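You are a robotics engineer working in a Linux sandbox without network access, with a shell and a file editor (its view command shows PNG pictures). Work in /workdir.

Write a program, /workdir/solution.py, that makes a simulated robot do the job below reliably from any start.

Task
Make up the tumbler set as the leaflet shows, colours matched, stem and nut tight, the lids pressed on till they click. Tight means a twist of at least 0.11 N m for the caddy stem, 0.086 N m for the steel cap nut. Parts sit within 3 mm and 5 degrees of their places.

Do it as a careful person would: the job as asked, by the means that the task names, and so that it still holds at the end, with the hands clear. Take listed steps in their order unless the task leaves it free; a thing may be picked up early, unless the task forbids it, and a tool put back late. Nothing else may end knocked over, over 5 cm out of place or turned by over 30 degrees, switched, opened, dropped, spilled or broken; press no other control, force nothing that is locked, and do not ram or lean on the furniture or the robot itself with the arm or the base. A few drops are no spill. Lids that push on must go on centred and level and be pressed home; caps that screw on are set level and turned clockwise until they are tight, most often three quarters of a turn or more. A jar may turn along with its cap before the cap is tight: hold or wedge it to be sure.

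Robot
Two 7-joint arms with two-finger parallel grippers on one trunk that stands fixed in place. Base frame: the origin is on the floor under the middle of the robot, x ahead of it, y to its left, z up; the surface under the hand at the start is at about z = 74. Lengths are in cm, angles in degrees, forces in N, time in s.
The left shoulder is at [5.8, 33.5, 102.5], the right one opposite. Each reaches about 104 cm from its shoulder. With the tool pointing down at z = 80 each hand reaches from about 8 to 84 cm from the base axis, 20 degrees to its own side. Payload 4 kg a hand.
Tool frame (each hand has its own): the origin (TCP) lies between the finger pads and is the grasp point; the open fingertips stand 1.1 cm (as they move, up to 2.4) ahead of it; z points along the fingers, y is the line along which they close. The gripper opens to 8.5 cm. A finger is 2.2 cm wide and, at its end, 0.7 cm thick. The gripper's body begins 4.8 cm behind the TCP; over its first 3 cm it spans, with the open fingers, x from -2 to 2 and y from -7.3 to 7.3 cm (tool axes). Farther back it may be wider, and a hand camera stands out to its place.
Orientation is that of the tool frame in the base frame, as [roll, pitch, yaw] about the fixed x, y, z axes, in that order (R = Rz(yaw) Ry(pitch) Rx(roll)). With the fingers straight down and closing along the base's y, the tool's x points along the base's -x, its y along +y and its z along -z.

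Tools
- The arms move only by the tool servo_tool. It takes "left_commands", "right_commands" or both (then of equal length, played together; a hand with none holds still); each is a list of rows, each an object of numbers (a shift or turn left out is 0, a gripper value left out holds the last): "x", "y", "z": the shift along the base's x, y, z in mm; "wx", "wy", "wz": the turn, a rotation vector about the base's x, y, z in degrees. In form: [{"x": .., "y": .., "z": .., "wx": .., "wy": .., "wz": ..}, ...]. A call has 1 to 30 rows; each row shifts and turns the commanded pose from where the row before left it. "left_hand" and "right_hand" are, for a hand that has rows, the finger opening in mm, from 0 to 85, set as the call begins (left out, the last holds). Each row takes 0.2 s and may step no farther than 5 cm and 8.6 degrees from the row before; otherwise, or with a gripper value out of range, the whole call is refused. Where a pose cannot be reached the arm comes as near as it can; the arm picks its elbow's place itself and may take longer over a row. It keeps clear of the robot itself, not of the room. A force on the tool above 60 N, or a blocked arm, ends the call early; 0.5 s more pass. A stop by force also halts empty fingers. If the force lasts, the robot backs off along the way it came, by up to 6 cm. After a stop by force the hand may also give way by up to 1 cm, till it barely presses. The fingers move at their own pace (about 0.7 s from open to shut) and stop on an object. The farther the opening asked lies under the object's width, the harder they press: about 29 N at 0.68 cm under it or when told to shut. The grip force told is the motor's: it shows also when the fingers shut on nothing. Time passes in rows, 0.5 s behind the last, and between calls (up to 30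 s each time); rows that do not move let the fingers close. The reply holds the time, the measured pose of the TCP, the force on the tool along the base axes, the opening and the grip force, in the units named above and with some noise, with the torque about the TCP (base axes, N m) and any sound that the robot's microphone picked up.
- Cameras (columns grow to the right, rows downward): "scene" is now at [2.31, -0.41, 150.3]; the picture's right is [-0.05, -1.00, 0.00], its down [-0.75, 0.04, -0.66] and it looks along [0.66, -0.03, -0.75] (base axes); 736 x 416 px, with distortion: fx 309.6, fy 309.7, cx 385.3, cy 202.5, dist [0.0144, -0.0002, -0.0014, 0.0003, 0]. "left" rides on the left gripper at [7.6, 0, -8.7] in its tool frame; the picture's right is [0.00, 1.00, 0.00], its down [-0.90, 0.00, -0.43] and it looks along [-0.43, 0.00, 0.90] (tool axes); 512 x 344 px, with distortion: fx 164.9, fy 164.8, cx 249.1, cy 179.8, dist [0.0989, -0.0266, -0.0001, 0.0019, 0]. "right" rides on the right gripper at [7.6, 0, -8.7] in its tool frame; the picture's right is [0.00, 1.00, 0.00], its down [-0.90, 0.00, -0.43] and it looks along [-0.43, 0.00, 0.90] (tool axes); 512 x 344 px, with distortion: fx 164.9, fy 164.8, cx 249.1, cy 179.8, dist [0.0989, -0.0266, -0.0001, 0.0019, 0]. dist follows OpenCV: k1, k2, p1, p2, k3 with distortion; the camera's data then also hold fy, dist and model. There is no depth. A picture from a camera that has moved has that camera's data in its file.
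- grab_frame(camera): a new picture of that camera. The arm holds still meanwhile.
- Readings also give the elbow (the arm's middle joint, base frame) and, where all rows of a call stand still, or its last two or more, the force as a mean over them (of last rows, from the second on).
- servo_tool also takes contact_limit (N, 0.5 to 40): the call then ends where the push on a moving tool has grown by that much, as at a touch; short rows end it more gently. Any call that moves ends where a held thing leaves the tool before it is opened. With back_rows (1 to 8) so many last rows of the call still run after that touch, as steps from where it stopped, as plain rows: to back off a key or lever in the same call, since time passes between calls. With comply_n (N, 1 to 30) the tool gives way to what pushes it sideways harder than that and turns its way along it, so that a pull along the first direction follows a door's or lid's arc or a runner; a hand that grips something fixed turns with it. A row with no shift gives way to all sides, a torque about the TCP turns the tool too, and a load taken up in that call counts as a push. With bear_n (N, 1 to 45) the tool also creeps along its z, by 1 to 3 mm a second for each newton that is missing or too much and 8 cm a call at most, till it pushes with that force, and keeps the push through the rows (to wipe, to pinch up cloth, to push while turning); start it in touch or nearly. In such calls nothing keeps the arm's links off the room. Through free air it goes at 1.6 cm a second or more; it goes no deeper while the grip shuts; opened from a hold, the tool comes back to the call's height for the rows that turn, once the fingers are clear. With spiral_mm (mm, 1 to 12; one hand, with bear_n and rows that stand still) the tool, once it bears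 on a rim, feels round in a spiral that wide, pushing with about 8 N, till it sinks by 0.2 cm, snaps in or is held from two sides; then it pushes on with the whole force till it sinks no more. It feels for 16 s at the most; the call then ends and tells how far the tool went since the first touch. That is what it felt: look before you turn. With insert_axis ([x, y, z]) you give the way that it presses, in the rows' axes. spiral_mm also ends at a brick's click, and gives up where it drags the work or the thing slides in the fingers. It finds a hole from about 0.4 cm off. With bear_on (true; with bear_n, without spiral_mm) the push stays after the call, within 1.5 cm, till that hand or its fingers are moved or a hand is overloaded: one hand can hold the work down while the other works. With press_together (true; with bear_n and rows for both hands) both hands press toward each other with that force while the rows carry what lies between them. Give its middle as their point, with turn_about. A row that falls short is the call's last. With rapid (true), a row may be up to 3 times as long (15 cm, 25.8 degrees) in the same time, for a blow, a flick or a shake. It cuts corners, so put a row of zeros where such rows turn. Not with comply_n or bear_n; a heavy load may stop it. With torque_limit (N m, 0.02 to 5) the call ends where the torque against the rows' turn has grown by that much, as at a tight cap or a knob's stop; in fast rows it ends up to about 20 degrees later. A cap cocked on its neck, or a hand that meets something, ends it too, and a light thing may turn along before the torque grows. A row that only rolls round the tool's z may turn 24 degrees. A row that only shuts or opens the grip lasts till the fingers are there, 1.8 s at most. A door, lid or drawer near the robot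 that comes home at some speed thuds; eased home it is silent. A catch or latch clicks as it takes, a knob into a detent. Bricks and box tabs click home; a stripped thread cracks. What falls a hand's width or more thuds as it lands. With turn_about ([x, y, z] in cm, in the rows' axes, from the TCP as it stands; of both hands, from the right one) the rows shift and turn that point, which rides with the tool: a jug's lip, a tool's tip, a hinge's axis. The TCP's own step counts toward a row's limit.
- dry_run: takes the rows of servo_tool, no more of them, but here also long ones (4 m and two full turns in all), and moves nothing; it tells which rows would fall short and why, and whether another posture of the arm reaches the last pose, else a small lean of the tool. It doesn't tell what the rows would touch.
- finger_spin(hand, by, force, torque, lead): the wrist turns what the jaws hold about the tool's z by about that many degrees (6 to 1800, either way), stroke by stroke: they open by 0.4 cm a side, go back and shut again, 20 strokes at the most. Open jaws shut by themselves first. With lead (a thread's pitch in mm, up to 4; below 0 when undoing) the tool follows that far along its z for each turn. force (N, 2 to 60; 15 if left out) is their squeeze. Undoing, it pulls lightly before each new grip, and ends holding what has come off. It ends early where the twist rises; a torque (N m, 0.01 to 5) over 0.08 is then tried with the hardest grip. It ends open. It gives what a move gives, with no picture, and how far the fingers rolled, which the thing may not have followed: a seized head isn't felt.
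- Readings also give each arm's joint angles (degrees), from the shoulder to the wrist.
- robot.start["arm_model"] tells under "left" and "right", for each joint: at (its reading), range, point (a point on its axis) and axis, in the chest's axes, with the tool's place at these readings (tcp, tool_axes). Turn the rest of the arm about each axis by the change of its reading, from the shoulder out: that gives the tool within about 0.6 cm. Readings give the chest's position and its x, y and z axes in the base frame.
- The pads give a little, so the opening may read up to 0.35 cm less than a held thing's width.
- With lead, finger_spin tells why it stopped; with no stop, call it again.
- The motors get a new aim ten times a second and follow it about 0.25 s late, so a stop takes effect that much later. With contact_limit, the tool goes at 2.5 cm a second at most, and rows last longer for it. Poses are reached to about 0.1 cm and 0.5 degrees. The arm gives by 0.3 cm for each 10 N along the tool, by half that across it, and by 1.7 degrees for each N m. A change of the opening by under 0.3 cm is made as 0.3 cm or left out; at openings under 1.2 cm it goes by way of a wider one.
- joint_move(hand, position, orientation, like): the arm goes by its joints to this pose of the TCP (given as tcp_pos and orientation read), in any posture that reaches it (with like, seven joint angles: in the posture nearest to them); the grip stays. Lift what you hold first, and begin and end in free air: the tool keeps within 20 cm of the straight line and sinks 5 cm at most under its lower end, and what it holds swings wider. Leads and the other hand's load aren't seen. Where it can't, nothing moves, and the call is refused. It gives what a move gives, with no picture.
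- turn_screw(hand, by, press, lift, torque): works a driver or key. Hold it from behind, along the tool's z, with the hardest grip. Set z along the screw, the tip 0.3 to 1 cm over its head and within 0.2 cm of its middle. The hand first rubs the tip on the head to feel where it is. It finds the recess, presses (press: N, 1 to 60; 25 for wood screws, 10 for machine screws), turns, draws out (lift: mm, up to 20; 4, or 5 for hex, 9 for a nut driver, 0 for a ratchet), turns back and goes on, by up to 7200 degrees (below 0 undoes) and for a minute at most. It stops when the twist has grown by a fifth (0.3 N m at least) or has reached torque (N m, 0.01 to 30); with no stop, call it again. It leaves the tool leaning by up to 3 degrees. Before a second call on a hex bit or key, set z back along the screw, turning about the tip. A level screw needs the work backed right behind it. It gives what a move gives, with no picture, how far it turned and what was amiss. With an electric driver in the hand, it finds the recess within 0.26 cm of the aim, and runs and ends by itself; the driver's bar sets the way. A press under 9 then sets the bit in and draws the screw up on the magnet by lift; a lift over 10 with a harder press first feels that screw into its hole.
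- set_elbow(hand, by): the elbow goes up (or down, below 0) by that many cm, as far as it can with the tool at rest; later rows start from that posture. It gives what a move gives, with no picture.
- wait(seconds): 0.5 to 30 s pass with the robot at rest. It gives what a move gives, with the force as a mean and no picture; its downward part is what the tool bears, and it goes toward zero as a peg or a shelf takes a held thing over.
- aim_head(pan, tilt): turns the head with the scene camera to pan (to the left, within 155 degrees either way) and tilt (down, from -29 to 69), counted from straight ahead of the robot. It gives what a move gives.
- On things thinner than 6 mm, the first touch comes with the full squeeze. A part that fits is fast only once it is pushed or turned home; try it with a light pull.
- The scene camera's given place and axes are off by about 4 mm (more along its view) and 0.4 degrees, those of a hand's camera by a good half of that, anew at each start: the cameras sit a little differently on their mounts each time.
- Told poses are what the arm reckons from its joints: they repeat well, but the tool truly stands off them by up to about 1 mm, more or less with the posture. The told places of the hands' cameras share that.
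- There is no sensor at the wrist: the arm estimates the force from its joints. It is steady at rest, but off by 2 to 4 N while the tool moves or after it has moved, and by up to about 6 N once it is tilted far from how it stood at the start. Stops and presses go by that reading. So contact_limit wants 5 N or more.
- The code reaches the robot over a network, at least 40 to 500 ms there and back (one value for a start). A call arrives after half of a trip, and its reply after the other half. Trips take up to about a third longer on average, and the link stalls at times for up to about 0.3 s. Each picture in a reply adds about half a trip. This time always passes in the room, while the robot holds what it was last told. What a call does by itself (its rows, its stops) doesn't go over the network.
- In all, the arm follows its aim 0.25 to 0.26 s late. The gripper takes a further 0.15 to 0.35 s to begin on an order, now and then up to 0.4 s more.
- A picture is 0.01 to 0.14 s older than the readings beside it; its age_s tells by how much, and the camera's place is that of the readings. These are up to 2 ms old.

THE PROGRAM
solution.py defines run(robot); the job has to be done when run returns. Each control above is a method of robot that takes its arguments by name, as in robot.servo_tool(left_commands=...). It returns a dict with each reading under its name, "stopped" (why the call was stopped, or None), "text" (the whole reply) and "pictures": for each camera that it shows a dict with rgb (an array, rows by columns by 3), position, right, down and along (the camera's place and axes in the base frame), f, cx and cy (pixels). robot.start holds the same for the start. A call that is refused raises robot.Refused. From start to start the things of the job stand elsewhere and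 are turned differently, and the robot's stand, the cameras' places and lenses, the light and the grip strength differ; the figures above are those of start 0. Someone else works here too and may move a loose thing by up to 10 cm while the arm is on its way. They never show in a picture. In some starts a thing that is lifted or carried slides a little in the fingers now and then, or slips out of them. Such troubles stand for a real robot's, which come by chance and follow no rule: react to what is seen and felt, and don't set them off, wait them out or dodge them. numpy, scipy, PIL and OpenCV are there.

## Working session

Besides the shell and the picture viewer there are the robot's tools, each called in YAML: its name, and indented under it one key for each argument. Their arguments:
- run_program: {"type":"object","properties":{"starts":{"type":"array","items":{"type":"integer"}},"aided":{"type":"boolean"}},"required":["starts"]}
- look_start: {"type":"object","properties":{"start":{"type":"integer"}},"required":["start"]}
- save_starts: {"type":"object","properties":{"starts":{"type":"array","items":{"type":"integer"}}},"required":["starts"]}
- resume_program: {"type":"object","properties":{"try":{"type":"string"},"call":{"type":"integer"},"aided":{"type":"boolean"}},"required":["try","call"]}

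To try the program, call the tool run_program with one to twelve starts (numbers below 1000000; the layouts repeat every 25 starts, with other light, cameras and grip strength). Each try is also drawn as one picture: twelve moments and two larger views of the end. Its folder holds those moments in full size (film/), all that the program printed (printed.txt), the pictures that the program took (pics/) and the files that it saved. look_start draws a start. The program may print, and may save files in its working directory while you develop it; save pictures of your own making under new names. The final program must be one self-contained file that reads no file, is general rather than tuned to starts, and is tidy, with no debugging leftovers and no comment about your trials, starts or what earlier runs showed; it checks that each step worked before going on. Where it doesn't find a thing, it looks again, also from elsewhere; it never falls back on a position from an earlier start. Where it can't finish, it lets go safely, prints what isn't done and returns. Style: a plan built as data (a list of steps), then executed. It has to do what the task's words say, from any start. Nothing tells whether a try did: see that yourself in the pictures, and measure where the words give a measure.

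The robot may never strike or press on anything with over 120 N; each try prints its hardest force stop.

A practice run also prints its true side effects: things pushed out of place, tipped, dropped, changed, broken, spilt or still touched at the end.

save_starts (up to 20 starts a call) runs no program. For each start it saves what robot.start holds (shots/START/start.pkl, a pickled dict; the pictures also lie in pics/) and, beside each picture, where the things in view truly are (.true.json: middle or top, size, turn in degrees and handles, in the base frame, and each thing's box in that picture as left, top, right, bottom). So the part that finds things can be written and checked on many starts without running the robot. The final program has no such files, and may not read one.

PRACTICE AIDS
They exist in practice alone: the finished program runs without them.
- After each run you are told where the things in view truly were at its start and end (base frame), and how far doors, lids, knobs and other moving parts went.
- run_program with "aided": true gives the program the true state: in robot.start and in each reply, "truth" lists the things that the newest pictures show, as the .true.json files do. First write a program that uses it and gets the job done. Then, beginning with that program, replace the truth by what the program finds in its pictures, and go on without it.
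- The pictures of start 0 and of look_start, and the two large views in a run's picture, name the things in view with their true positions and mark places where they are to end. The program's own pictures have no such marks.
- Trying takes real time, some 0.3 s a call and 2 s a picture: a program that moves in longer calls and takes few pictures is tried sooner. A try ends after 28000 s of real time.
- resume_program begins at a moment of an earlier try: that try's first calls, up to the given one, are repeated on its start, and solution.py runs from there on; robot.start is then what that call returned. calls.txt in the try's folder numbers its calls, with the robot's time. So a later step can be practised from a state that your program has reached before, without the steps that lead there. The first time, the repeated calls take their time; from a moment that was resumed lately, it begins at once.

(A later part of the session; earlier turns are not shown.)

```bash
cd /workdir && sed -n 421,810p src/60_job.py; cat src/70_plan.py
```

```text
        hand = Hand(arm.chain, FITTINGS[part.kind].diameter, part, hold)
        return self.bench.room(part).route(hand, take.raised(LIFT), leave) is not None

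    def choose_grasp(self, part, pose, goal, rise):
        """The arm, the usual hold and its stances that take a part from a pose to `rise` above a place; or None."""
        fitting, choices = FITTINGS[part.kind], []
        for arm in self.arms:
            for rank, hold in enumerate(map(fitting.hold, fitting.leans)):
                leaving = self.leavings(arm, part, hold, goal, rise)
                taking = leaving and self.takings(arm, part, hold, pose, arm.chain.roll(leaving[0][1]))
                if len(taking) > 1 and len(leaving) > 1:
                    choices.append((0.12 * rank - taking[1][0] - leaving[1][0], arm, hold, taking, leaving[0][1]))
        for _, arm, hold, taking, leave in sorted(choices, key=lambda choice: choice[0])[:4]:
            if self.can_carry(arm, part, hold, taking[0][1], leave.raised(rise)):
                return arm, hold, [stance for _, stance in taking]
        return None

    def choose_detour(self, part, goal, rise):
        """The arm, any hold and its stances that take a part to a free spot, or a slender one to the goal; or None."""
        fitting = FITTINGS[part.kind]
        for holds in ([(-lean / 80, fitting.hold(lean)) for lean in (0, 10, 20, 30)], fitting.odd_holds(part)):
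            choices = [(worth + taking[0][0] - abs(taking[0][1].lean) / 90, arm, hold, taking) for worth, hold in holds
                       for arm in self.arms if (taking := self.takings(arm, part, hold, part.pose))]
            choices.sort(key=lambda choice: -choice[0])
            for laid in (False, True):
                fit = [choice for choice in choices if landing_tilt(part, choice[2], laid) is not None]
                for _, arm, hold, taking in fit[:30]:
                    if part.kind in SLENDER:
                        ends = [stance.raised(rise) for _, stance in self.leavings(arm, part, hold, goal, rise)[:2]]
                    else:
                        ends = (stances[0].raised(HOVER) for *_, stances in islice(self.landings(arm, part, hold, laid), 2))
                    if any(self.can_carry(arm, part, hold, taking[0][1], end) for end in ends):
                        return arm, hold, [stance for _, stance in taking]
        return None

    def sight_before_taking(self, arm, part):
        """Measure a part from just above it; returns whether it is still at its place. If it is in doubt, it is lost."""
        bench, view, before = self.bench, arm.look(), part.pose
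        bench.note_moves(view, part)
        if part.studied:
            freedom = Freedom((0.2, 0.2, 0.05, 1, 1, 1), pivot=UP * part.shape.height / 2)
            fit = measure([view], part, before, freedom, bench.things(part))
            part.pose, seen = fit.pose if fit.good else before, fit.support > 0.3 or fit.points < 20
        elif part.kind == "straw":
            fit = measure([view], part, before, Freedom((1, 1, 0.001, 2, 2, 0.001)), bench.things(part), 0.5)
            part.pose, seen = fit.pose, fit.good
        else:
            support = bench.sighted(view, part) or bench.sighted(view, part, 11.0, 0.75)
            seen = support > (0 if part.kind == "nut" or flat(part.pose.pos - before.pos) > 1.0 else 0.5)
        LOG("sight", part.name, part.pose.pos - before.pos, round(part.pose.tilt, 1), round(locals().get("support") or locals().get("fit", Fit(0, 0, 0)).support, 2), low=flat(part.pose.pos - before.pos) > 0.6 or not seen)
        if not seen:
            part.lose()
        return seen and flat(part.pose.pos - before.pos) < 1.0

    def pick(self, part, arm, hold, stances):
        """Take a part from one of the stances and lift it, unless it turns out to have been moved."""
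        fitting, before = FITTINGS[part.kind], part.pose
        self.set_jaws(arm, (OPEN, opening(part)), stances[0].raised(LIFT))
        stance = self.go(arm, stances, LIFT)
        if not self.sight_before_taking(arm, part):
            return
        stance = arm.near_turn(Stance.of(part.pose @ before.inverse() @ stance.pose))
        arm.jaws(opening(part))
        arm.glide(stance.raised(0.5), 0.6, contact_limit=10)
        if arm.pose.pos[2] > stance.pos[2] + 0.9:
            part.lose()
            raise Trouble(f"the fingers met something on their way to the {part.name}")
        arm.settle(stance)
        arm.jaws(0)
        LOG("grip", part.name, arm.side, stance.values, round(lean_of(hold)), hold.pos, arm.width, arm.read("grasp_force"), low=part.studied)
        if not fitting.diameter - fitting.give - 0.45 < arm.width < fitting.diameter + 0.3:
            part.lose()
            raise Trouble(f"the jaws missed the {part.name}")
        part.squash = min(1.0, (arm.width + 0.1) / fitting.diameter) if fitting.give else 1.0
        arm.load, arm.hold, arm.held_width = part, arm.pose.inverse() @ stance.pose @ hold, arm.width
        arm.hold.pos[1] = 0.0
        spread = (0.2, 0.03, 0.2, 0.3, 2.0) if part.studied else (0.3, 0.03, 0.001, 0.001, 0.001)
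        self.measure_load(arm, arm.look(), spread)
        arm.play(stance.line_to(stance.raised(1.0), 0.3) + stance.raised(1.0).line_to(stance.raised(LIFT), 0.6))

    def take(self, part, goal, rise):
        """Pick a part up, if possible so that it can go straight to the goal; if it is hemmed in, pick up a neighbour."""
        choice = self.choose_grasp(part, part.pose, goal, rise) or self.choose_detour(part, goal, rise)
        if choice:
            return self.pick(part, *choice)
        for other in sorted(self.bench.loose(part), key=lambda other: flat(other.middle - part.middle)):
            if other.kind in FITTINGS and other.kind not in SLENDER and flat(other.middle - part.middle) < ELBOW_ROOM - 2:
                choice = self.choose_detour(other, goal, rise)
                if choice:
                    return self.pick(other, *choice)
        raise Trouble(f"neither hand can take the {part.name}")

    def can_deliver(self, arm, goal, rise):
        """Whether a hand holds its part in a way that is fit for putting it in, and can get to the goal with it."""
        part, leans = arm.load, FITTINGS[arm.load.kind].leans
        fit = part.kind in SLENDER or min(leans) - 14 < lean_of(arm.hold) < max(leans) + 8
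        return fit and self.way(arm, [stance for _, stance in self.leavings(arm, part, arm.hold, goal, rise)], rise)

    def fetch(self, part, goal, rise):
        """Get a part into a hand that can take it to the goal and return that arm; None if it turns out to be there."""
        for _ in range(16):
            arm = next((arm for arm in self.arms if arm.load), None)
            if arm and arm.load is not part:
                self.put_down(arm, lambda spot: part.pose is None or flat(spot - part.middle) > ELBOW_ROOM)
            elif arm and self.can_deliver(arm, goal, rise):
                return arm
            elif arm:
                self.put_down(arm, lambda spot: self.choose_grasp(part, Pose(spot), goal, rise))
            elif part.pose is None:
                self.find(part, goal)
                if part.pose is None:
                    raise Trouble(f"the {part.name} is not to be found")
            elif self.bench.lost():
                other = self.bench.lost()[0]
                self.find(other)
                other.last_seen = None
            elif np.linalg.norm(part.pose.pos - goal - UP * FITTINGS[part.kind].proud) < 0.4 and part.pose.tilt < 4:
                return None
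            else:
                self.take(part, goal, rise)
        raise Trouble(f"the {part.name} does not get into a hand")

    def measure_load(self, arm, view, spread=(0.1, 0.03, 0.1, 0.3, 1.0), slid=False):
        """Measure how the held part sits between the pads: along them, across them, in height and in tilt.

        If it may have `slid`, it is also looked for farther from where it sat.
        """
        part, tool = arm.load, view.hand[0]
        across = tool.rot[:, 1]
        axes = np.array([np.cross(across, part.pose.axis), across, part.pose.axis]).T
        freedom = Freedom(spread + (0.001,), axes, UP * part.pose.local(tool.pos)[2])
        others = self.bench.things(part, self.bench.caddy)
        fit = measure([view], part, part.pose, freedom, others)
        LOG("load", part.name, round(fit.support, 2), fit.points, (fit.pose.pos - part.pose.pos) @ axes, round(fit.pose.tilt, 2), low=np.linalg.norm(fit.pose.pos - part.pose.pos) > 0.25 or not fit.good)
        if slid:
            slides = grid(steps(0.9, 0.15), [0], np.arange(-1.5, 0.7, 0.15), [0], steps(16, 1), [0])
            start = best_match([view], part, part.pose, slides, freedom, others)[0]
            far = measure([view], part, start, replace(freedom, spread=(0.3, 0.03, 0.3, 0.3, 3, 0.001)), others)
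            LOG("  far", round(far.support, 2), far.points, (far.pose.pos - part.pose.pos) @ axes, round(far.pose.tilt, 2), low=far.support > fit.support + 0.15)
            fit = far if fit.support < 0.6 and far.support > 0.75 and far.points >= 60 else fit
        if fit.good:
            part.pose, arm.hold = fit.pose, tool.inverse() @ fit.pose

    def let_go(self, arm, foot):
        """Open the jaws and leave the part standing on a place; without one, it has to be found again."""
        part, arm.load = arm.load, None
        part.lose()
        if foot is not None:
            part.pose = Pose(foot)
        arm.jaws(FITTINGS[part.kind].diameter + SLACK)

    def put_down(self, arm, suits=lambda spot: True):
        """Set the held part down on a free spot that suits: upright if it can be, else on its side."""
        part, rise = arm.load, LIFT if arm.load.kind in SLENDER else HOVER
        for spot, tilt, stances in (landing for laid in (False, True) for landing in self.landings(arm, part, arm.hold, laid)):
            if suits(spot) and self.way(arm, stances, rise):
                break
        else:
            raise Trouble(f"there is no place to set the {part.name} down")
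        azimuth = self.go(arm, stances, rise).azimuth
        self.measure_load(arm, arm.look(), slid=True)
        stance = Stance.holding(arm.hold, part.shape.resting(spot, azimuth, tilt), azimuth)
        LOG("put down", part.name, spot, round(tilt), stance.values, low=True)
        arm.settle(stance.raised(rise), 0.15)
        arm.glide(stance.raised(-0.8), 0.1, contact_limit=5)
        part.pose = arm.pose @ arm.hold
        self.let_go(arm, np.r_[part.pose.pos[:2], spot[2]] if abs(tilt) < 30 else None)
        arm.rise(LIFT)

    # -- fitting

    def fitted(self, kind, well):
        """The part of a kind that is fitted at a well, or in the middle if that is None."""
        caddy = self.bench.caddy
        middle = caddy.pose.pos if well is None else caddy.pose.place(WELLS[well])
        return next((part for part in caddy.parts if part.kind == kind and flat(part.pose.pos - middle) < 2), None)

    def seat(self, kind, well):
        """Where the foot of a part is to end."""
        fitting, caddy = FITTINGS[kind], self.bench.caddy
        if fitting.base in SNUG:
            base = self.fitted(fitting.base, well)
            middle = base.pose.place(UP * (fitting.seat + fitting.depth - FITTINGS[base.kind].seat))
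        else:
            middle = caddy.pose.pos if well is None else caddy.pose.place(WELLS[well])
        return np.r_[middle[:2], CADDY_TOP + fitting.seat]

    def part_for(self, kind, well):
        """The loose part that belongs at a well; of the straws, one that is in hand or astray, else the leftmost."""
        bench = self.bench
        if kind != "straw":
            return bench.part(kind, None if well is None else bench.caddy.colours[well])
        straws = [straw for straw in bench.of_kind(kind) if straw not in bench.caddy.parts]
        return max(straws, key=lambda straw: (any(arm.load is straw for arm in self.arms),
                                              straw.studied or straw in bench.lost(),
                                              straw.pose.pos[1] if straw.pose else -math.inf))

    def measure_fitted(self, view, part, spread):
        """Measure a fitted part near its pose; returns whether it shows there."""
        freedom = Freedom((spread, spread, spread, 0.5, 0.5, 0.001))
        fit = measure([view], part, part.pose, freedom, self.bench.things(part), search=spread)
        LOG("fitted", part.name, fit.pose.pos - part.pose.pos, round(fit.pose.tilt, 1), round(fit.support, 2), fit.points, low=fit.support < 0.55 or np.linalg.norm(fit.pose.pos - part.pose.pos) > 0.25)
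        if fit.good:
            part.pose = fit.pose
        return fit.good

    def line_up(self, arm, well, azimuth, miss):
        """Measure the held part and its seat, and hold it just over that seat, off by `miss`."""
        part, fitting, view = arm.load, FITTINGS[arm.load.kind], arm.look()
        base = fitting.base and self.fitted(fitting.base, well)
        self.measure_load(arm, view, slid=True)
        if fitting.base in CUPS and self.bench.knocked_out(view, base):
            raise Trouble(f"the {base.name} has left its seat")
        if not self.bench.caddy_sighted(view):
            raise Trouble("the caddy is not where it was")
        if fitting.base in SNUG:
            self.measure_fitted(view, base, 0.08)
        seated = Stance.holding(arm.hold, Pose(self.seat(part.kind, well) + turn(UP * azimuth)[:, :2] @ miss), azimuth)
        arm.settle(seated.raised(fitting.depth + 0.4))
        return seated

    def lower(self, arm, seated):
        """Lower the held part onto its seat; returns whether it went in, and if not, lifts it again."""
        fitting = FITTINGS[arm.load.kind]
        entered = seated.raised(max(fitting.depth - 1.0, fitting.proud - 0.4))
        if not arm.glide(entered, 0.15, contact_limit=6)["stopped"] and fitting.depth > 1.5:
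            arm.glide(seated.raised(-0.3), 0.4, contact_limit=6)
        short = arm.pose.pos[2] - seated.pos[2] - fitting.proud
        LOG("lower", arm.load.name, round(short, 2), low=not -0.2 < short < 0.2)
        if short < min((fitting.depth - fitting.proud) / 2, 0.8):
            return True
        arm.rise(fitting.depth - fitting.proud - short + HOVER)
        return False

    def insert(self, arm, well, rise):
        """Take the held part to its seat, leave it there, and see that it is in."""
        part = arm.load
        leaving = self.leavings(arm, part, arm.hold, self.seat(part.kind, well), rise, roll=arm.read("joint angles")[6])
        azimuth = self.go(arm, [stance for _, stance in leaving], rise).azimuth
        if not any(self.lower(arm, self.line_up(arm, well, azimuth, miss)) for miss in MISSES):
            self.put_down(arm)
            raise Trouble(f"the {part.name} does not go in")
        self.let_go(arm, self.seat(part.kind, well) + UP * FITTINGS[part.kind].proud)
        arm.rise(3.0)
        if part.kind != "nut" and not self.measure_fitted(arm.look(), part, 0.15):
            part.lose()
            raise Trouble(f"the {part.name} is not in its seat")

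    def fit(self, kind, well=None):
        """Bring a part to its seat; if the part that it goes into has been knocked out, that one first."""
        part, rise, base = self.part_for(kind, well), FITTINGS[kind].depth + HOVER, FITTINGS[kind].base
        if base and not self.fitted(base, well):
            self.fit(base, well)
        arm = self.fetch(part, self.seat(kind, well), rise)
        if arm:
            self.insert(arm, well, rise)
        self.bench.caddy.parts.append(part)

    def press_lid(self, well):
        """Press on the middle of a lid with the fingertips until it clicks."""
        lid = self.fitted("lid", well)
        arm = self.nearest_arm(lid.pose.pos)
        top = lid.pose.place(UP * lid.shape.height)
        stances = [Stance.aimed(top, tip_reach(PRESSING_WIDTH), azimuth, lean)
                   for lean in (0, 8, 16) for azimuth in range(0, 360, 10)]
        stances = [stance.shifted(-1.1 * np.sign(stance.lean) * stance.pose.rot[:, 0]) for stance in stances]
        room = self.bench.room(lid, self.fitted("tumbler", well))
        found = reaches(room, arm, stances, PRESSING_WIDTH, 2.0, top, arm.read("joint angles")[6])
        arm.jaws(PRESSING_WIDTH)
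        stance = self.go(arm, [entry[1] for entry in sorted(found, key=lambda entry: 0.04 * entry[1].lean - entry[0])], 2.0)
        self.check_caddy(arm)
        stance = stance.shifted(lid.pose.place(UP * lid.shape.height) - top)
        arm.settle(stance.raised(0.6), 0.15)
        arm.glide(stance.raised(-0.5), 0.15, contact_limit=5)
        short = arm.pose.pos[2] - stance.pos[2]
        for force in LID_PRESSES if abs(short) < 0.4 else ():
            if lid.clicked:
                break
            lid.clicked = "snap" in arm.stay(4, bear_n=force, insert_axis=[0, 0, -1])["text"]
            LOG("press", lid.name, round(short, 2), force, arm.read("force"), lid.clicked, low=lid.clicked)
        arm.rise(3.0)
        if not lid.clicked:
            raise Trouble(f"the {lid.name} does not click")

    # -- screwing

    def regrip(self, arm, part):
        """Wind the open hand back, and take the part on the caddy's middle again, upright and pressing on it."""
        def stance(rise):
            foot = self.bench.caddy.pose.pos + UP * (fitting.seat + rise)
            return Stance.holding(fitting.hold(0), Pose(foot), arm.stance.azimuth)

        fitting = FITTINGS[part.kind]
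        arm.glide(stance(1.1 + fitting.proud))
        arm.spin(150 + arm.chain.outward * arm.read("joint angles")[6])
        self.check_caddy(arm)
        arm.settle(stance(0.1))
        arm.spin(-8)
        arm.jaws(0)
        if abs(arm.width - fitting.diameter) > 0.3:
            raise Trouble(f"the {part.name} is not on its thread")
        arm.stay(3, bear_n=SCREW_PRESS)

    def stroke(self, arm, part):
        """Turn the held part clockwise, in short steps once the thread's free run is over, until something else gives.

        Returns how far the hand turned and what gave: "caddy" if that turned along, "grip" if the jaws slipped
        (at which the hand sinks faster than the thread), else None.
        """
        caddy, fitting, (pitch, free_run) = self.bench.caddy, FITTINGS[part.kind], THREADS[part.kind]
        yaw, turned, heights = caddy.pose.yaw, 0.0, [arm.pose.pos[2]]
        while turned < STROKE - SHORT_STEP:
            step = np.clip(free_run - self.turned[part.kind], SHORT_STEP, min(LONG_STEP, STROKE - turned))
            azimuth = arm.stance.azimuth
            arm.spin(-step, bear_n=SCREW_PRESS, torque_limit=0.5)
            step_made = max((azimuth - arm.stance.azimuth + 10) % 360 - 10, 5)
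            turned, self.turned[part.kind] = turned + step_made, self.turned[part.kind] + step_made
            heights = (heights[-5:] if step == SHORT_STEP else heights[-1:]) + [arm.pose.pos[2] + pitch * turned / 360]
            proud = max(fitting.proud - pitch * self.turned[part.kind] / 360, 0)
            part.pose = Pose(caddy.pose.pos + UP * (fitting.seat + proud))
            self.check_caddy(arm)
            LOG("   turned", round(self.turned[part.kind]), round(heights[0] - heights[-1], 2), round(wrap(yaw - caddy.pose.yaw), 1), arm.read("wrist_torque")[2], arm.width, arm.read("grasp_force"))
            if wrap(yaw - caddy.pose.yaw) > 4:
                return turned, "caddy"
            if heights[0] - heights[-1] > (0.1 if step == SHORT_STEP else 0.2):
                return turned, "grip"
        return turned, None

    def screw_down(self, kind):
        """Turn a part on its thread until it is tight.

        The wrist's torque reading is too rough to tell. But it takes about twice the asked twist to make the
        pressed-down caddy turn along, or to make the hardest grip slip; a slip counts once it comes again at once.
        """
        part, fitting, slipped = self.fitted(kind, None), FITTINGS[kind], False
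        if part.pose.pos[0] > WORKING_X + 4:
            self.draw_caddy_near(self.nearest_arm(part.pose.pos))
        stances = [Stance.holding(fitting.hold(0), Pose(part.pose.pos), azimuth) for azimuth in range(0, 360, 30)]
        arm = max(self.arms, key=lambda arm: min(arm.chain.ease(stances[0].raised(3)), 2)
                  - flat(arm.pose.pos - part.pose.pos) / 100)
        arm.jaws(fitting.diameter + SLACK)
        if flat(arm.pose.pos - part.pose.pos) > 2:
            self.go(arm, sorted(stances, key=lambda stance: abs(arm.chain.roll(stance))), LIFT)
        for _ in range(16):
            self.regrip(arm, part)
            turned, gave = self.stroke(arm, part)
            arm.jaws(fitting.diameter + SLACK)
            arm.rise(1.0)
            LOG("stroke", kind, round(self.turned[kind]), gave, low=gave)
            if gave == "caddy" or gave and slipped and turned < 7 * SHORT_STEP:
                break
            slipped = gave == "grip"
        else:
            raise Trouble(f"the {kind} does not get tight")
        arm.rise(3.0)
        part.pose = Pose(self.seat(kind, None))
        if not self.measure_fitted(arm.look(), part, 0.15) or part.pose.pos[2] > CADDY_TOP + fitting.seat + 0.3:
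            raise Trouble(f"the {kind} is not down on its seat")

    # -- getting clear

    def back_off(self):
        """Let go of anything that is not a load, and lift the hands clear; high if it is not known where a thing is."""
        for arm in self.arms:
            arm.aim = arm.pose
            if not arm.load and arm.read("grasp_force") > 5 and arm.width > 0.5:
                arm.jaws(min(arm.width + SLACK, OPEN))
            if self.bench.room(arm.load).gap(arm.hand, arm.stance) < 1.5 and arm.chain.ease(arm.stance.raised(3)) > 0:
                arm.rise(3.0)
            roll = arm.read("joint angles")[6]
            unwound = replace(arm.stance, azimuth=arm.stance.azimuth + arm.chain.outward * math.copysign(30, roll))
            if abs(roll) > 168 and self.bench.room(arm.load).gap(arm.hand, unwound) > 1.0:
                arm.glide(unwound)
            rise = CLEAR_HEIGHT - arm.pose.pos[2]
            if (self.bench.lost() or self.bench.caddy.missed) and rise > 1:
                self.go(arm, [Stance.of(arm.aim).raised(share * rise) for share in (1, 0.7, 0.4, 0)])

    def recover(self):
        """Get ready to try a step again."""
        self.back_off()
        if self.bench.caddy.missed:
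            self.find_caddy_again()

    def withdraw(self):
        """Set down whatever a hand still holds, and take both hands aside."""
        for arm in self.arms:
            if arm.load:
                self.put_down(arm)
        for arm in self.arms:
            self.park(arm)


# ----------------------------------------------------------------------------------------------
# The plan
# ----------------------------------------------------------------------------------------------

@dataclass(frozen=True)
class Step:
    aim: str
    action: object
    arguments: tuple = ()


WELL_NAMES = ("far left", "far right", "near right", "near left")
TRIES = 6


def make_plan():
    plan = [Step("find the kit and draw the caddy near", Job.get_bearings),
            Step("set the stem on its stud", Job.fit, ("stem",)),
            Step("screw the stem tight", Job.screw_down, ("stem",)),
            Step("slide the grip on", Job.fit, ("grip",)),
            Step("set the cap nut on", Job.fit, ("nut",)),
            Step("screw the cap nut tight", Job.screw_down, ("nut",))]
    for kind in ("boot", "tumbler", "lid", "straw"):
        for well, name in enumerate(WELL_NAMES):
            plan.append(Step(f"put the {name} {kind} in", Job.fit, (kind, well)))
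            if kind == "lid":
                plan.append(Step(f"press the {name} lid till it clicks", Job.press_lid, (well,)))
    return plan + [Step("take the hands away", Job.withdraw)]


def carry_out(job, step):
    """Try a step until it works; returns whether it did."""
    for attempt in range(TRIES):
        try:
            if attempt:
                job.recover()
            step.action(job, *step.arguments)
            return True
        except Trouble as trouble:
            print(f"{step.aim}: {trouble}")
    return False


def run(robot):
    job, plan = Job(robot), make_plan()
    for index, step in enumerate(plan):
        if not carry_out(job, step):
            job.bench.caddy.missed = False
            carry_out(job, plan[-1])
            print("Not done:", "; ".join(left.aim for left in plan[index:]))
            return
    print("The tumbler set is made up.")
```

```bash
cd /workdir && cat dev/tail_run.py dev/ed.py dev/br2.sh dev/lg.sh dev/e23.py dev/e_drop.py; ls dev; ls runs | tail -30
```

```text
# ---------------- dev helpers -----------------
import pickle, time, io, os
np.set_printoptions(precision=2, suppress=True, linewidth=200)
_LOG = open('log.txt', 'a'); _print = print; ROBOT = [object()]; Link.n = 0; CLOCK = [0]
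def LOG(*a, low=False):
    _print('!' if low else ' ', Link.n, round(CLOCK[0]), *a, file=_LOG, flush=True)
def print(*a):
    LOG('PRINT', *a, low=True); _print(Link.n, *[str(x)[:150] for x in a])
_call = Link.call
def _logged(self, control, **k):
    r = _call(self, control, **k); Link.n += 1; CLOCK[0] = r.get('clock', CLOCK[0])
    if control != 'grab_frame':
        h = k.get('hand') or ('left' if 'left_commands' in k else 'right')
        extra = [l for l in r['text'].split('\n') if not l.startswith(('clock', 'left_', 'right_', 'chest', 'head', 'truth')) and 'joints allow' not in l]
        opts = {a: b for a, b in k.items() if not a.endswith('commands') and a not in ('hand', 'like', 'position', 'orientation')}
        txt = '|'.join(extra).replace('; the commanded pose now lies on the row\'s line, as far along as the tool got', '').replace('the force on the tool changed by as much as was asked', 'touch')[:170]
        LOG('    .', control[:5], h[0], opts or '', r[h + '_tcp_pos'], 'F', r[h + '_force'], 'w', r[h + '_width'], r[h + '_grasp_force'], txt, low=bool(txt) and not txt.endswith(('touch', 'snap')))
    return r
Link.call = _logged
KINDS = ('Job', 'Bench', 'Arm', 'Link', 'Chain', 'Pose', 'Part', 'Caddy', 'Stance', 'View', 'Band')
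class _P(pickle.Pickler):
    def persistent_id(self, o):
        if o is ROBOT[0]: return 'robot'
        if isinstance(o, type) and globals().get(o.__name__) is o and o.__name__ in KINDS: return o.__name__
class _U(pickle.Unpickler):
    def persistent_load(self, n): return ROBOT[0] if n == 'robot' else globals()[n]
def dump(o, name):
    with open(name, 'wb') as f: _P(f).dump(o)
def undump(name):
    with open(name, 'rb') as f: return _U(f).load()
def checkpoint(job, tag):
    job.link.readings.pop('pictures', None); job.n = Link.n; dump(job, f'ck_{tag}.pkl'); LOG('CHECKPOINT', tag)
def restore(robot, path):
    ROBOT[0] = robot; job = undump('/workdir/runs/' + path); Link.n = job.n; JOB[0] = job; return job
JOB = [None]; _look = Arm.look
def _saved_look(arm):
    v = _look(arm)
    dump(dict(pic=arm.link.readings['pictures'][arm.side], mount=arm.mount, balance=arm.balance, hand=v.hand, bench=JOB[0].bench, load=arm.load, hold=arm.hold, truth=arm.link.readings.get('truth')), f'v{Link.n:03d}.pkl')
    return v
Arm.look = _saved_look
_carry_out = carry_out
def carry_out(job, step):
    JOB[0] = job; ROBOT[0] = job.link.robot; k = make_plan().index(step)
    checkpoint(job, f'{k:02d}'); LOG('STEP', k, step.aim, 'cpu', round(time.process_time()))
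    return _carry_out(job, step)
def go_on(robot, path, last=99):
    job = restore(robot, path)
    for step in make_plan()[int(path[-6:-4]):last + 1]:
        if not carry_out(job, step): print('gave up'); break
    return job

_study = Job.study
def _logged_study(job, part, place):
    r = _study(job, part, place)
    for t in job.link.readings.get('truth') or []:
        if part.kind in t['name'] and (part.colour in t['name'] or part.colour not in COLOURS): LOG('   truth', t['centre'], t.get('tilt'), low=True)
    return r
Job.study = _logged_study
def sub(f, a, b):
    s=open(f).read(); assert s.count(a)==1, (f, a, s.count(a)); open(f,'w').write(s.replace(a,b))
def between(f, a, b, new):
    s=open(f).read(); i=s.index(a); j=s.index(b,i) if b else len(s); open(f,'w').write(s[:i]+new+s[j:])
H,V,A,R,B,J,P=['/workdir/src/'+n+'.py' for n in ('10_head','20_vision','30_arm','40_room','50_bench','60_job','70_plan')]
#!/bin/bash
# usage: br2.sh RUN_startK [width] [lines]
grep '^!' /workdir/runs/$1/log.txt | grep -vE 'caddy [0-9]+ .* 0\.6[0-9]* [0-9]+$|press .* True|stroke .* grip|fitted (nut|.* lid) .* 0\.[5-9][0-9]* [0-9]+$' | cut -d' ' -f2,4- | sed -E "s/\{'name'.*'centre': (\[[^]]*\]).*'tilt': ([0-9]+).*/\1 \2/; s/\{'name'.*'centre': (\[[^]]*\]).*/\1/; s/  +/ /g; s/\[ /[/g; s/; the commanded pose is now the measured one//; s/approached as far as the arm can//; s/PRINT put the//" | uniq | cut -c1-${2:-130} | head -${3:-70}
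#!/bin/bash
# usage: lg.sh RUN_startK first last [width]
awk -v a=$2 -v b=$3 '{n=($1=="!")?$2:$1} n>=a && n<=b' /workdir/runs/$1/log.txt | sed 's/     \. / /; s/  */ /g' | cut -c1-${4:-150}

def run(robot):
    job = restore(robot, '037_start12/ck_03.pkl'); b = job.bench
    for kind, well in (('grip', None), ('nut', None), ('boot', 3), ('tumbler', 3), ('lid', 3), ('straw', 3)):
        part, f = job.part_for(kind, well), FITTINGS[kind]; rise = f.depth + HOVER
        arm = job.fetch(part, job.seat(kind, well), rise)
        leaving = job.leavings(arm, part, arm.hold, job.seat(kind, well), rise, roll=arm.read("joint angles")[6])
        azimuth = job.go(arm, [s for _, s in leaving], rise).azimuth
        job.measure_load(arm, arm.look(), slid=True)
        for miss in ((0.35, 0.1), (-0.5, 0), (0, 0)):
            b.caddy_sighted(arm.look())
            seat = job.seat(kind, well) if well else np.r_[b.caddy.pose.pos[:2], CADDY_TOP + f.seat]
            seated = Stance.holding(arm.hold, Pose(seat + turn(UP * azimuth)[:, :2] @ miss), azimuth)
            arm.settle(seated.raised(f.depth + 0.4))
            arm.glide(seated.raised(max(f.depth - 1.0, f.proud - 0.4)), 0.15, contact_limit=6)
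            p0 = arm.pose.pos; t0 = CLOCK[0]
            r = arm.stay(2, bear_n=8, spiral_mm=10, insert_axis=[0, 0, -1])
            LOG('SPIRAL', kind, miss, 'short', round(p0[2] - seated.pos[2] - f.proud, 2), '->', round(arm.pose.pos[2] - seated.pos[2] - f.proud, 2), 'moved', ((arm.pose.pos - p0) @ turn(UP * azimuth))[:2], round(CLOCK[0] - t0), r['stopped'], [l for l in r['text'].split('\n') if not l.startswith(('clock', 'left_', 'right_', 'chest', 'head', 'truth')) and 'joints allow' not in l], low=True)
            arm.rise(seated.pos[2] + rise - arm.pose.pos[2])
            job.measure_load(arm, arm.look(), slid=True)
        job.insert(arm, well, rise); b.caddy.parts.append(part)
        if kind == 'lid': job.press_lid(well)

def drop(job, kind, well, how, rnd):
    """dev only: take a part and let it fall."""
    b = job.bench; part = job.part_for(kind, well); fitting = FITTINGS[kind]; seat = job.seat(kind, well); rise = fitting.depth + HOVER
    arm = job.fetch(part, seat, rise); room = b.room(part)
    for k in range(200):
        tilt, height = 0.0, rnd.uniform(2, 7)
        if how == 'seat':
            place = seat + np.r_[rnd.normal(0, 0.45, 2), 0]; height = fitting.depth + rnd.uniform(0.4, 1.5)
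        elif how == 'caddy':
            place = b.caddy.pose.place(np.r_[rnd.uniform(-9.5, 9.5, 2), 0]); height = rnd.uniform(3.2, 6)
            if flat(place - b.caddy.pose.pos) < 5: continue
        else:
            place = np.array([rnd.uniform(54, 70), b.caddy.pose.pos[1] + rnd.uniform(-32, 32), 0]); place[2] = room.floor(place[None])[0]
            rim = min(flat(t.place(square_outline(TRAY_HALF, 0.8)) - place).min() for t in b.trays.values())
            if place[2] > 76 or flat(room.points[room.points[:, 2] > 75.4] - place).min() < 5.5: continue
            if how == 'rim' and not 0.6 < rim < 1.8: continue
            if how == 'side':
                tilt, height = -rnd.uniform(65, 90), rnd.uniform(1.5, 4)
                if place[2] < 74.3 or rim < 4: continue
        stances = [Stance.holding(arm.hold, part.shape.resting(place, az, tilt), az).raised(height) for az in rnd.permutation(np.arange(0, 360, 15))]
        stances = [s for s in stances if arm.chain.ease(s) > 1 and room.gap(arm.hand, s) > 0.35 and min(room.hand_gap(s, fitting.diameter + SLACK)) > 0.5]
        if stances and job.way(arm, stances, 0):
            job.go(arm, stances); break
    else:
        return LOG('no drop', low=True)
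    part.pose = arm.pose @ arm.hold; arm.load = None
    LOG('DROP', part.name, how, part.middle, round(part.pose.tilt), round(height, 1), low=True)
    part.lose(); arm.jaws(fitting.diameter + SLACK); arm.stay(8); job.recover()

def run(robot):
    job, plan = Job(robot), make_plan(); rnd = np.random.default_rng(int(100 * robot.start['left_tcp_pos'][0])); failed = set()
    hows = dict(boot=list(rnd.permutation(['side', 'rim', 'caddy', 'seat'])), tumbler=list(rnd.permutation(['side', 'side', 'caddy', 'seat'])),
                lid=list(rnd.permutation(['side', 'rim', 'none', 'seat'])), straw=list(rnd.permutation(['flat', 'none', 'none', 'none'])))
    for step in plan[:2]:
        if not carry_out(job, step): return
    for step in plan[6:]:
        well = step.arguments[-1] if step.arguments else None
        if well in failed: continue
        if step.action is Job.fit and hows[step.arguments[0]][well] != 'none':
            try: drop(job, *step.arguments, hows[step.arguments[0]][well], rnd)
            except Trouble as e: LOG('drop trouble', e, low=True); job.back_off()
        if not carry_out(job, step):
            print('FAILED', step.aim); failed.add(well)
            if len(failed) > 1 or any(a.load for a in job.arms): return
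base0.py
br2.sh
brief.sh
build.sh
cam.py
e1.py
e10.py
e11.py
e12.py
e13.py
e14.py
e15.py
e16.py
e17.py
e18.py
e19.py
e2.py
e20.py
e21.py
e22.py
e23.py
e3.py
e4.py
e5.py
e6.py
e7.py
e8.py
e9.py
e_drop.py
ed.py
ex.py
fake.py
kin.py
lg.sh
lib.py
m.png
m2.png
m_right2.npy
meas.py
mont.py
plan_all.sh
show.py
sol_034.py
src_034
src_035
src_036
src_v1
t_any.py
t_cal.py
t_cal2.py
t_chart.py
t_ends.py
t_ends2.py
t_ends3.py
t_fallen.py
t_load.py
t_load2.py
t_load3.py
t_load4.py
t_plan.py
t_route.py
t_scene.py
t_seat.py
t_shape.py
t_sight.py
t_study.py
tail_exp.py
tail_run.py
truths.py
truths.txt
030_start4
031_start4
032_start4
033_start1
033_start2
034_start1
034_start2
035_start0
035_start3
035_start5
035_start6
035_start7
035_start8
036_start1
036_start12
036_start7
036_start9
037_start10
037_start11
037_start12
037_start13
037_start14
037_start15
037_start16
037_start17
037_start3
037_start4
037_start7
037_start9
038_start12
```

```bash
cd /workdir && cat dev/t_study.py dev/t_fallen.py dev/show.py; df -h /workdir | tail -1; nproc; free -g
```

```text
# usage: t_study.py pattern dirs...   re-runs the logged studies offline
import sys,re,os; sys.path.insert(0,'/workdir/dev')
from lib import *
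import lib; lib.KINDS+=('Band',)
def studies(dirs,pat='.'):
    for d in dirs:
        for l in open(d+'/log.txt'):
            m=re.match(r'! (\d+) \d+ study (.*?) \[(.*?)\]',l)
            if m and re.search(pat,f'{d[-2:]}:{m[1]} {m[2]}'):
                n=int(m[1]); fs=sorted(f for f in glob.glob(d+'/v*.pkl') if int(os.path.basename(f)[1:-4])<=n)[-3:]
                vs=[saved(f) for f in fs]; vs=[x for x in vs if x[0].hand[0].pos[2]<99]; b=vs[-1][1]['bench']
                p=[q for q in b.parts if q.name==m[2] and q.pose is None][0]; tr=None
                for t in vs[-1][1]['truth'] or []:
                    if t['name'].endswith(p.kind) and (p.colour in t['name'] or p.colour not in COLOURS): tr=t
                yield f'{d[-10:]}:{n} {p.name}',[v for v,_ in vs],b,p,np.array(m[3].split(),float),tr
if __name__=='__main__':
    ims=[]; VERBOSE[0]='-v' in sys.argv
    for name,views,b,p,place,tr in studies([a for a in sys.argv[2:] if a!='-v'],sys.argv[1]):
        fit=measure_anyhow(views,p,poses_by_colour(views,p,b.coloured(),place)+[Pose(place)],b.things()); p.pose=fit.pose
        print(name,'err',tr and p.middle-tr['centre'],'axis',fit.pose.axis,round(fit.pose.tilt),tr and tr.get('tilt'),round(fit.support,2),fit.points,flush=True)
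        for v in views:
            c=v.project(p.middle); r=18+v.focal[0]*p.shape.height*.6/np.linalg.norm(v.eye-p.middle)
            ims.append(draw(v,[(p,fit.pose,b.things(p))],3,(c[0]-r,c[1]-r,c[0]+r,c[1]+r)))
    sheet(ims[:30],'/tmp/a.png',6,cell=210)
# usage: t_fallen.py layout kind tilt count
import sys; args=sys.argv[1:]; sys.argv=sys.argv[:1]
exec(open('/workdir/dev/t_plan.py').read())
n,kind,tilt,count=int(args[0]),args[1],float(args[2]),int(args[3]); rnd=np.random.default_rng(n)
class K(J):
    def let_go(s,arm,foot):
        s.laid=arm.pose@arm.hold; s.log+=f' t{s.laid.tilt:.0f}'; J.let_go(s,arm,foot)
    def find(s,part,seat=None): part.pose=s.laid; part.studied=True
    def pick(s,part,arm,hold,stances):
        s.log+=f' pick {arm.side[0]} L{stances[0].lean:.0f}b{stances[0].bank:.0f}/{stances[0].azimuth%360:.0f} lam{lean_of(hold):.0f} h{-hold.pos@hold.axis:.1f}'; J.pick(s,part,arm,hold,stances)
f=Fake(n); f.scene=pic(f'/workdir/runs/005_start{n}/x_scene.pkl'); job=K(f); job.f=f; job.log=''; job.survey(); b=job.bench
b.part('nut').pose=spot(handview(f'/workdir/runs/005_start{n}/x_r0.pkl'),b.part('nut'),list(b.trays.values()),b.things())[0]
job.draw_caddy_near(job.arms[1]); job.withdraw()
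for k in range(count):
    j=copy.deepcopy(job); b=j.bench; j.log=''; t0=time.time()
    steps_=[s for s in make_plan() if s.action is Job.fit]; idx=rnd.choice([i for i,s in enumerate(steps_) if s.arguments[0]==kind])
    for s in steps_[:idx]:
        a=(s.arguments+(None,))[:2]; p=j.part_for(*a); p.pose=Pose(j.seat(*a)); b.caddy.parts.append(p)
    a=(steps_[idx].arguments+(None,))[:2]; p=j.part_for(*a); room=b.room(p)
    while True:
        place=np.array([rnd.uniform(49,74),b.caddy.pose.pos[1]+rnd.uniform(-35,35),0]); place[2]=room.floor(place[None])[0]
        p.pose=p.shape.resting(place,rnd.uniform(0,360),tilt); p.studied=True
        if replace(p,pose=p.pose.shifted(UP*.3)) and room.part_gap(replace(p,pose=p.pose.shifted(UP*.3)))>0.2 and place[2]<76: break
    pose=p.pose
    try: j.fit(*a)
    except Trouble as e: j.log+=f' [{e}]'
    print(p.name,place.round(),pose.axis.round(1),j.log,f'cpu {time.time()-t0:.0f}',flush=True)
# usage: show.py out cols box(l,t,r,b) scale [raw] files...
import sys; sys.path.insert(0,'/workdir/dev')
from lib import *
out,cols,box,sc=sys.argv[1],int(sys.argv[2]),tuple(map(int,sys.argv[3].split(','))),int(sys.argv[4]); fs=sys.argv[5:]; raw=fs[0]=='raw'; ims=[]
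for f in fs[raw:]:
    v,d=saved(f); th=d['bench'].things()
    im=draw(v,[] if raw else [(t,t.pose,[o for o in th if o is not t]) for t in th],sc,box); ImageDraw.Draw(im).text((3,3),f[-22:],fill=(255,255,0)); ims.append(im)
sheet(ims,out,cols)
/dev/vda        252G  5.0G   77G   7% /
2
               total        used        free      shared  buff/cache   available
Mem:               3           0           3           0           0           3
Swap:              0           0           0
```

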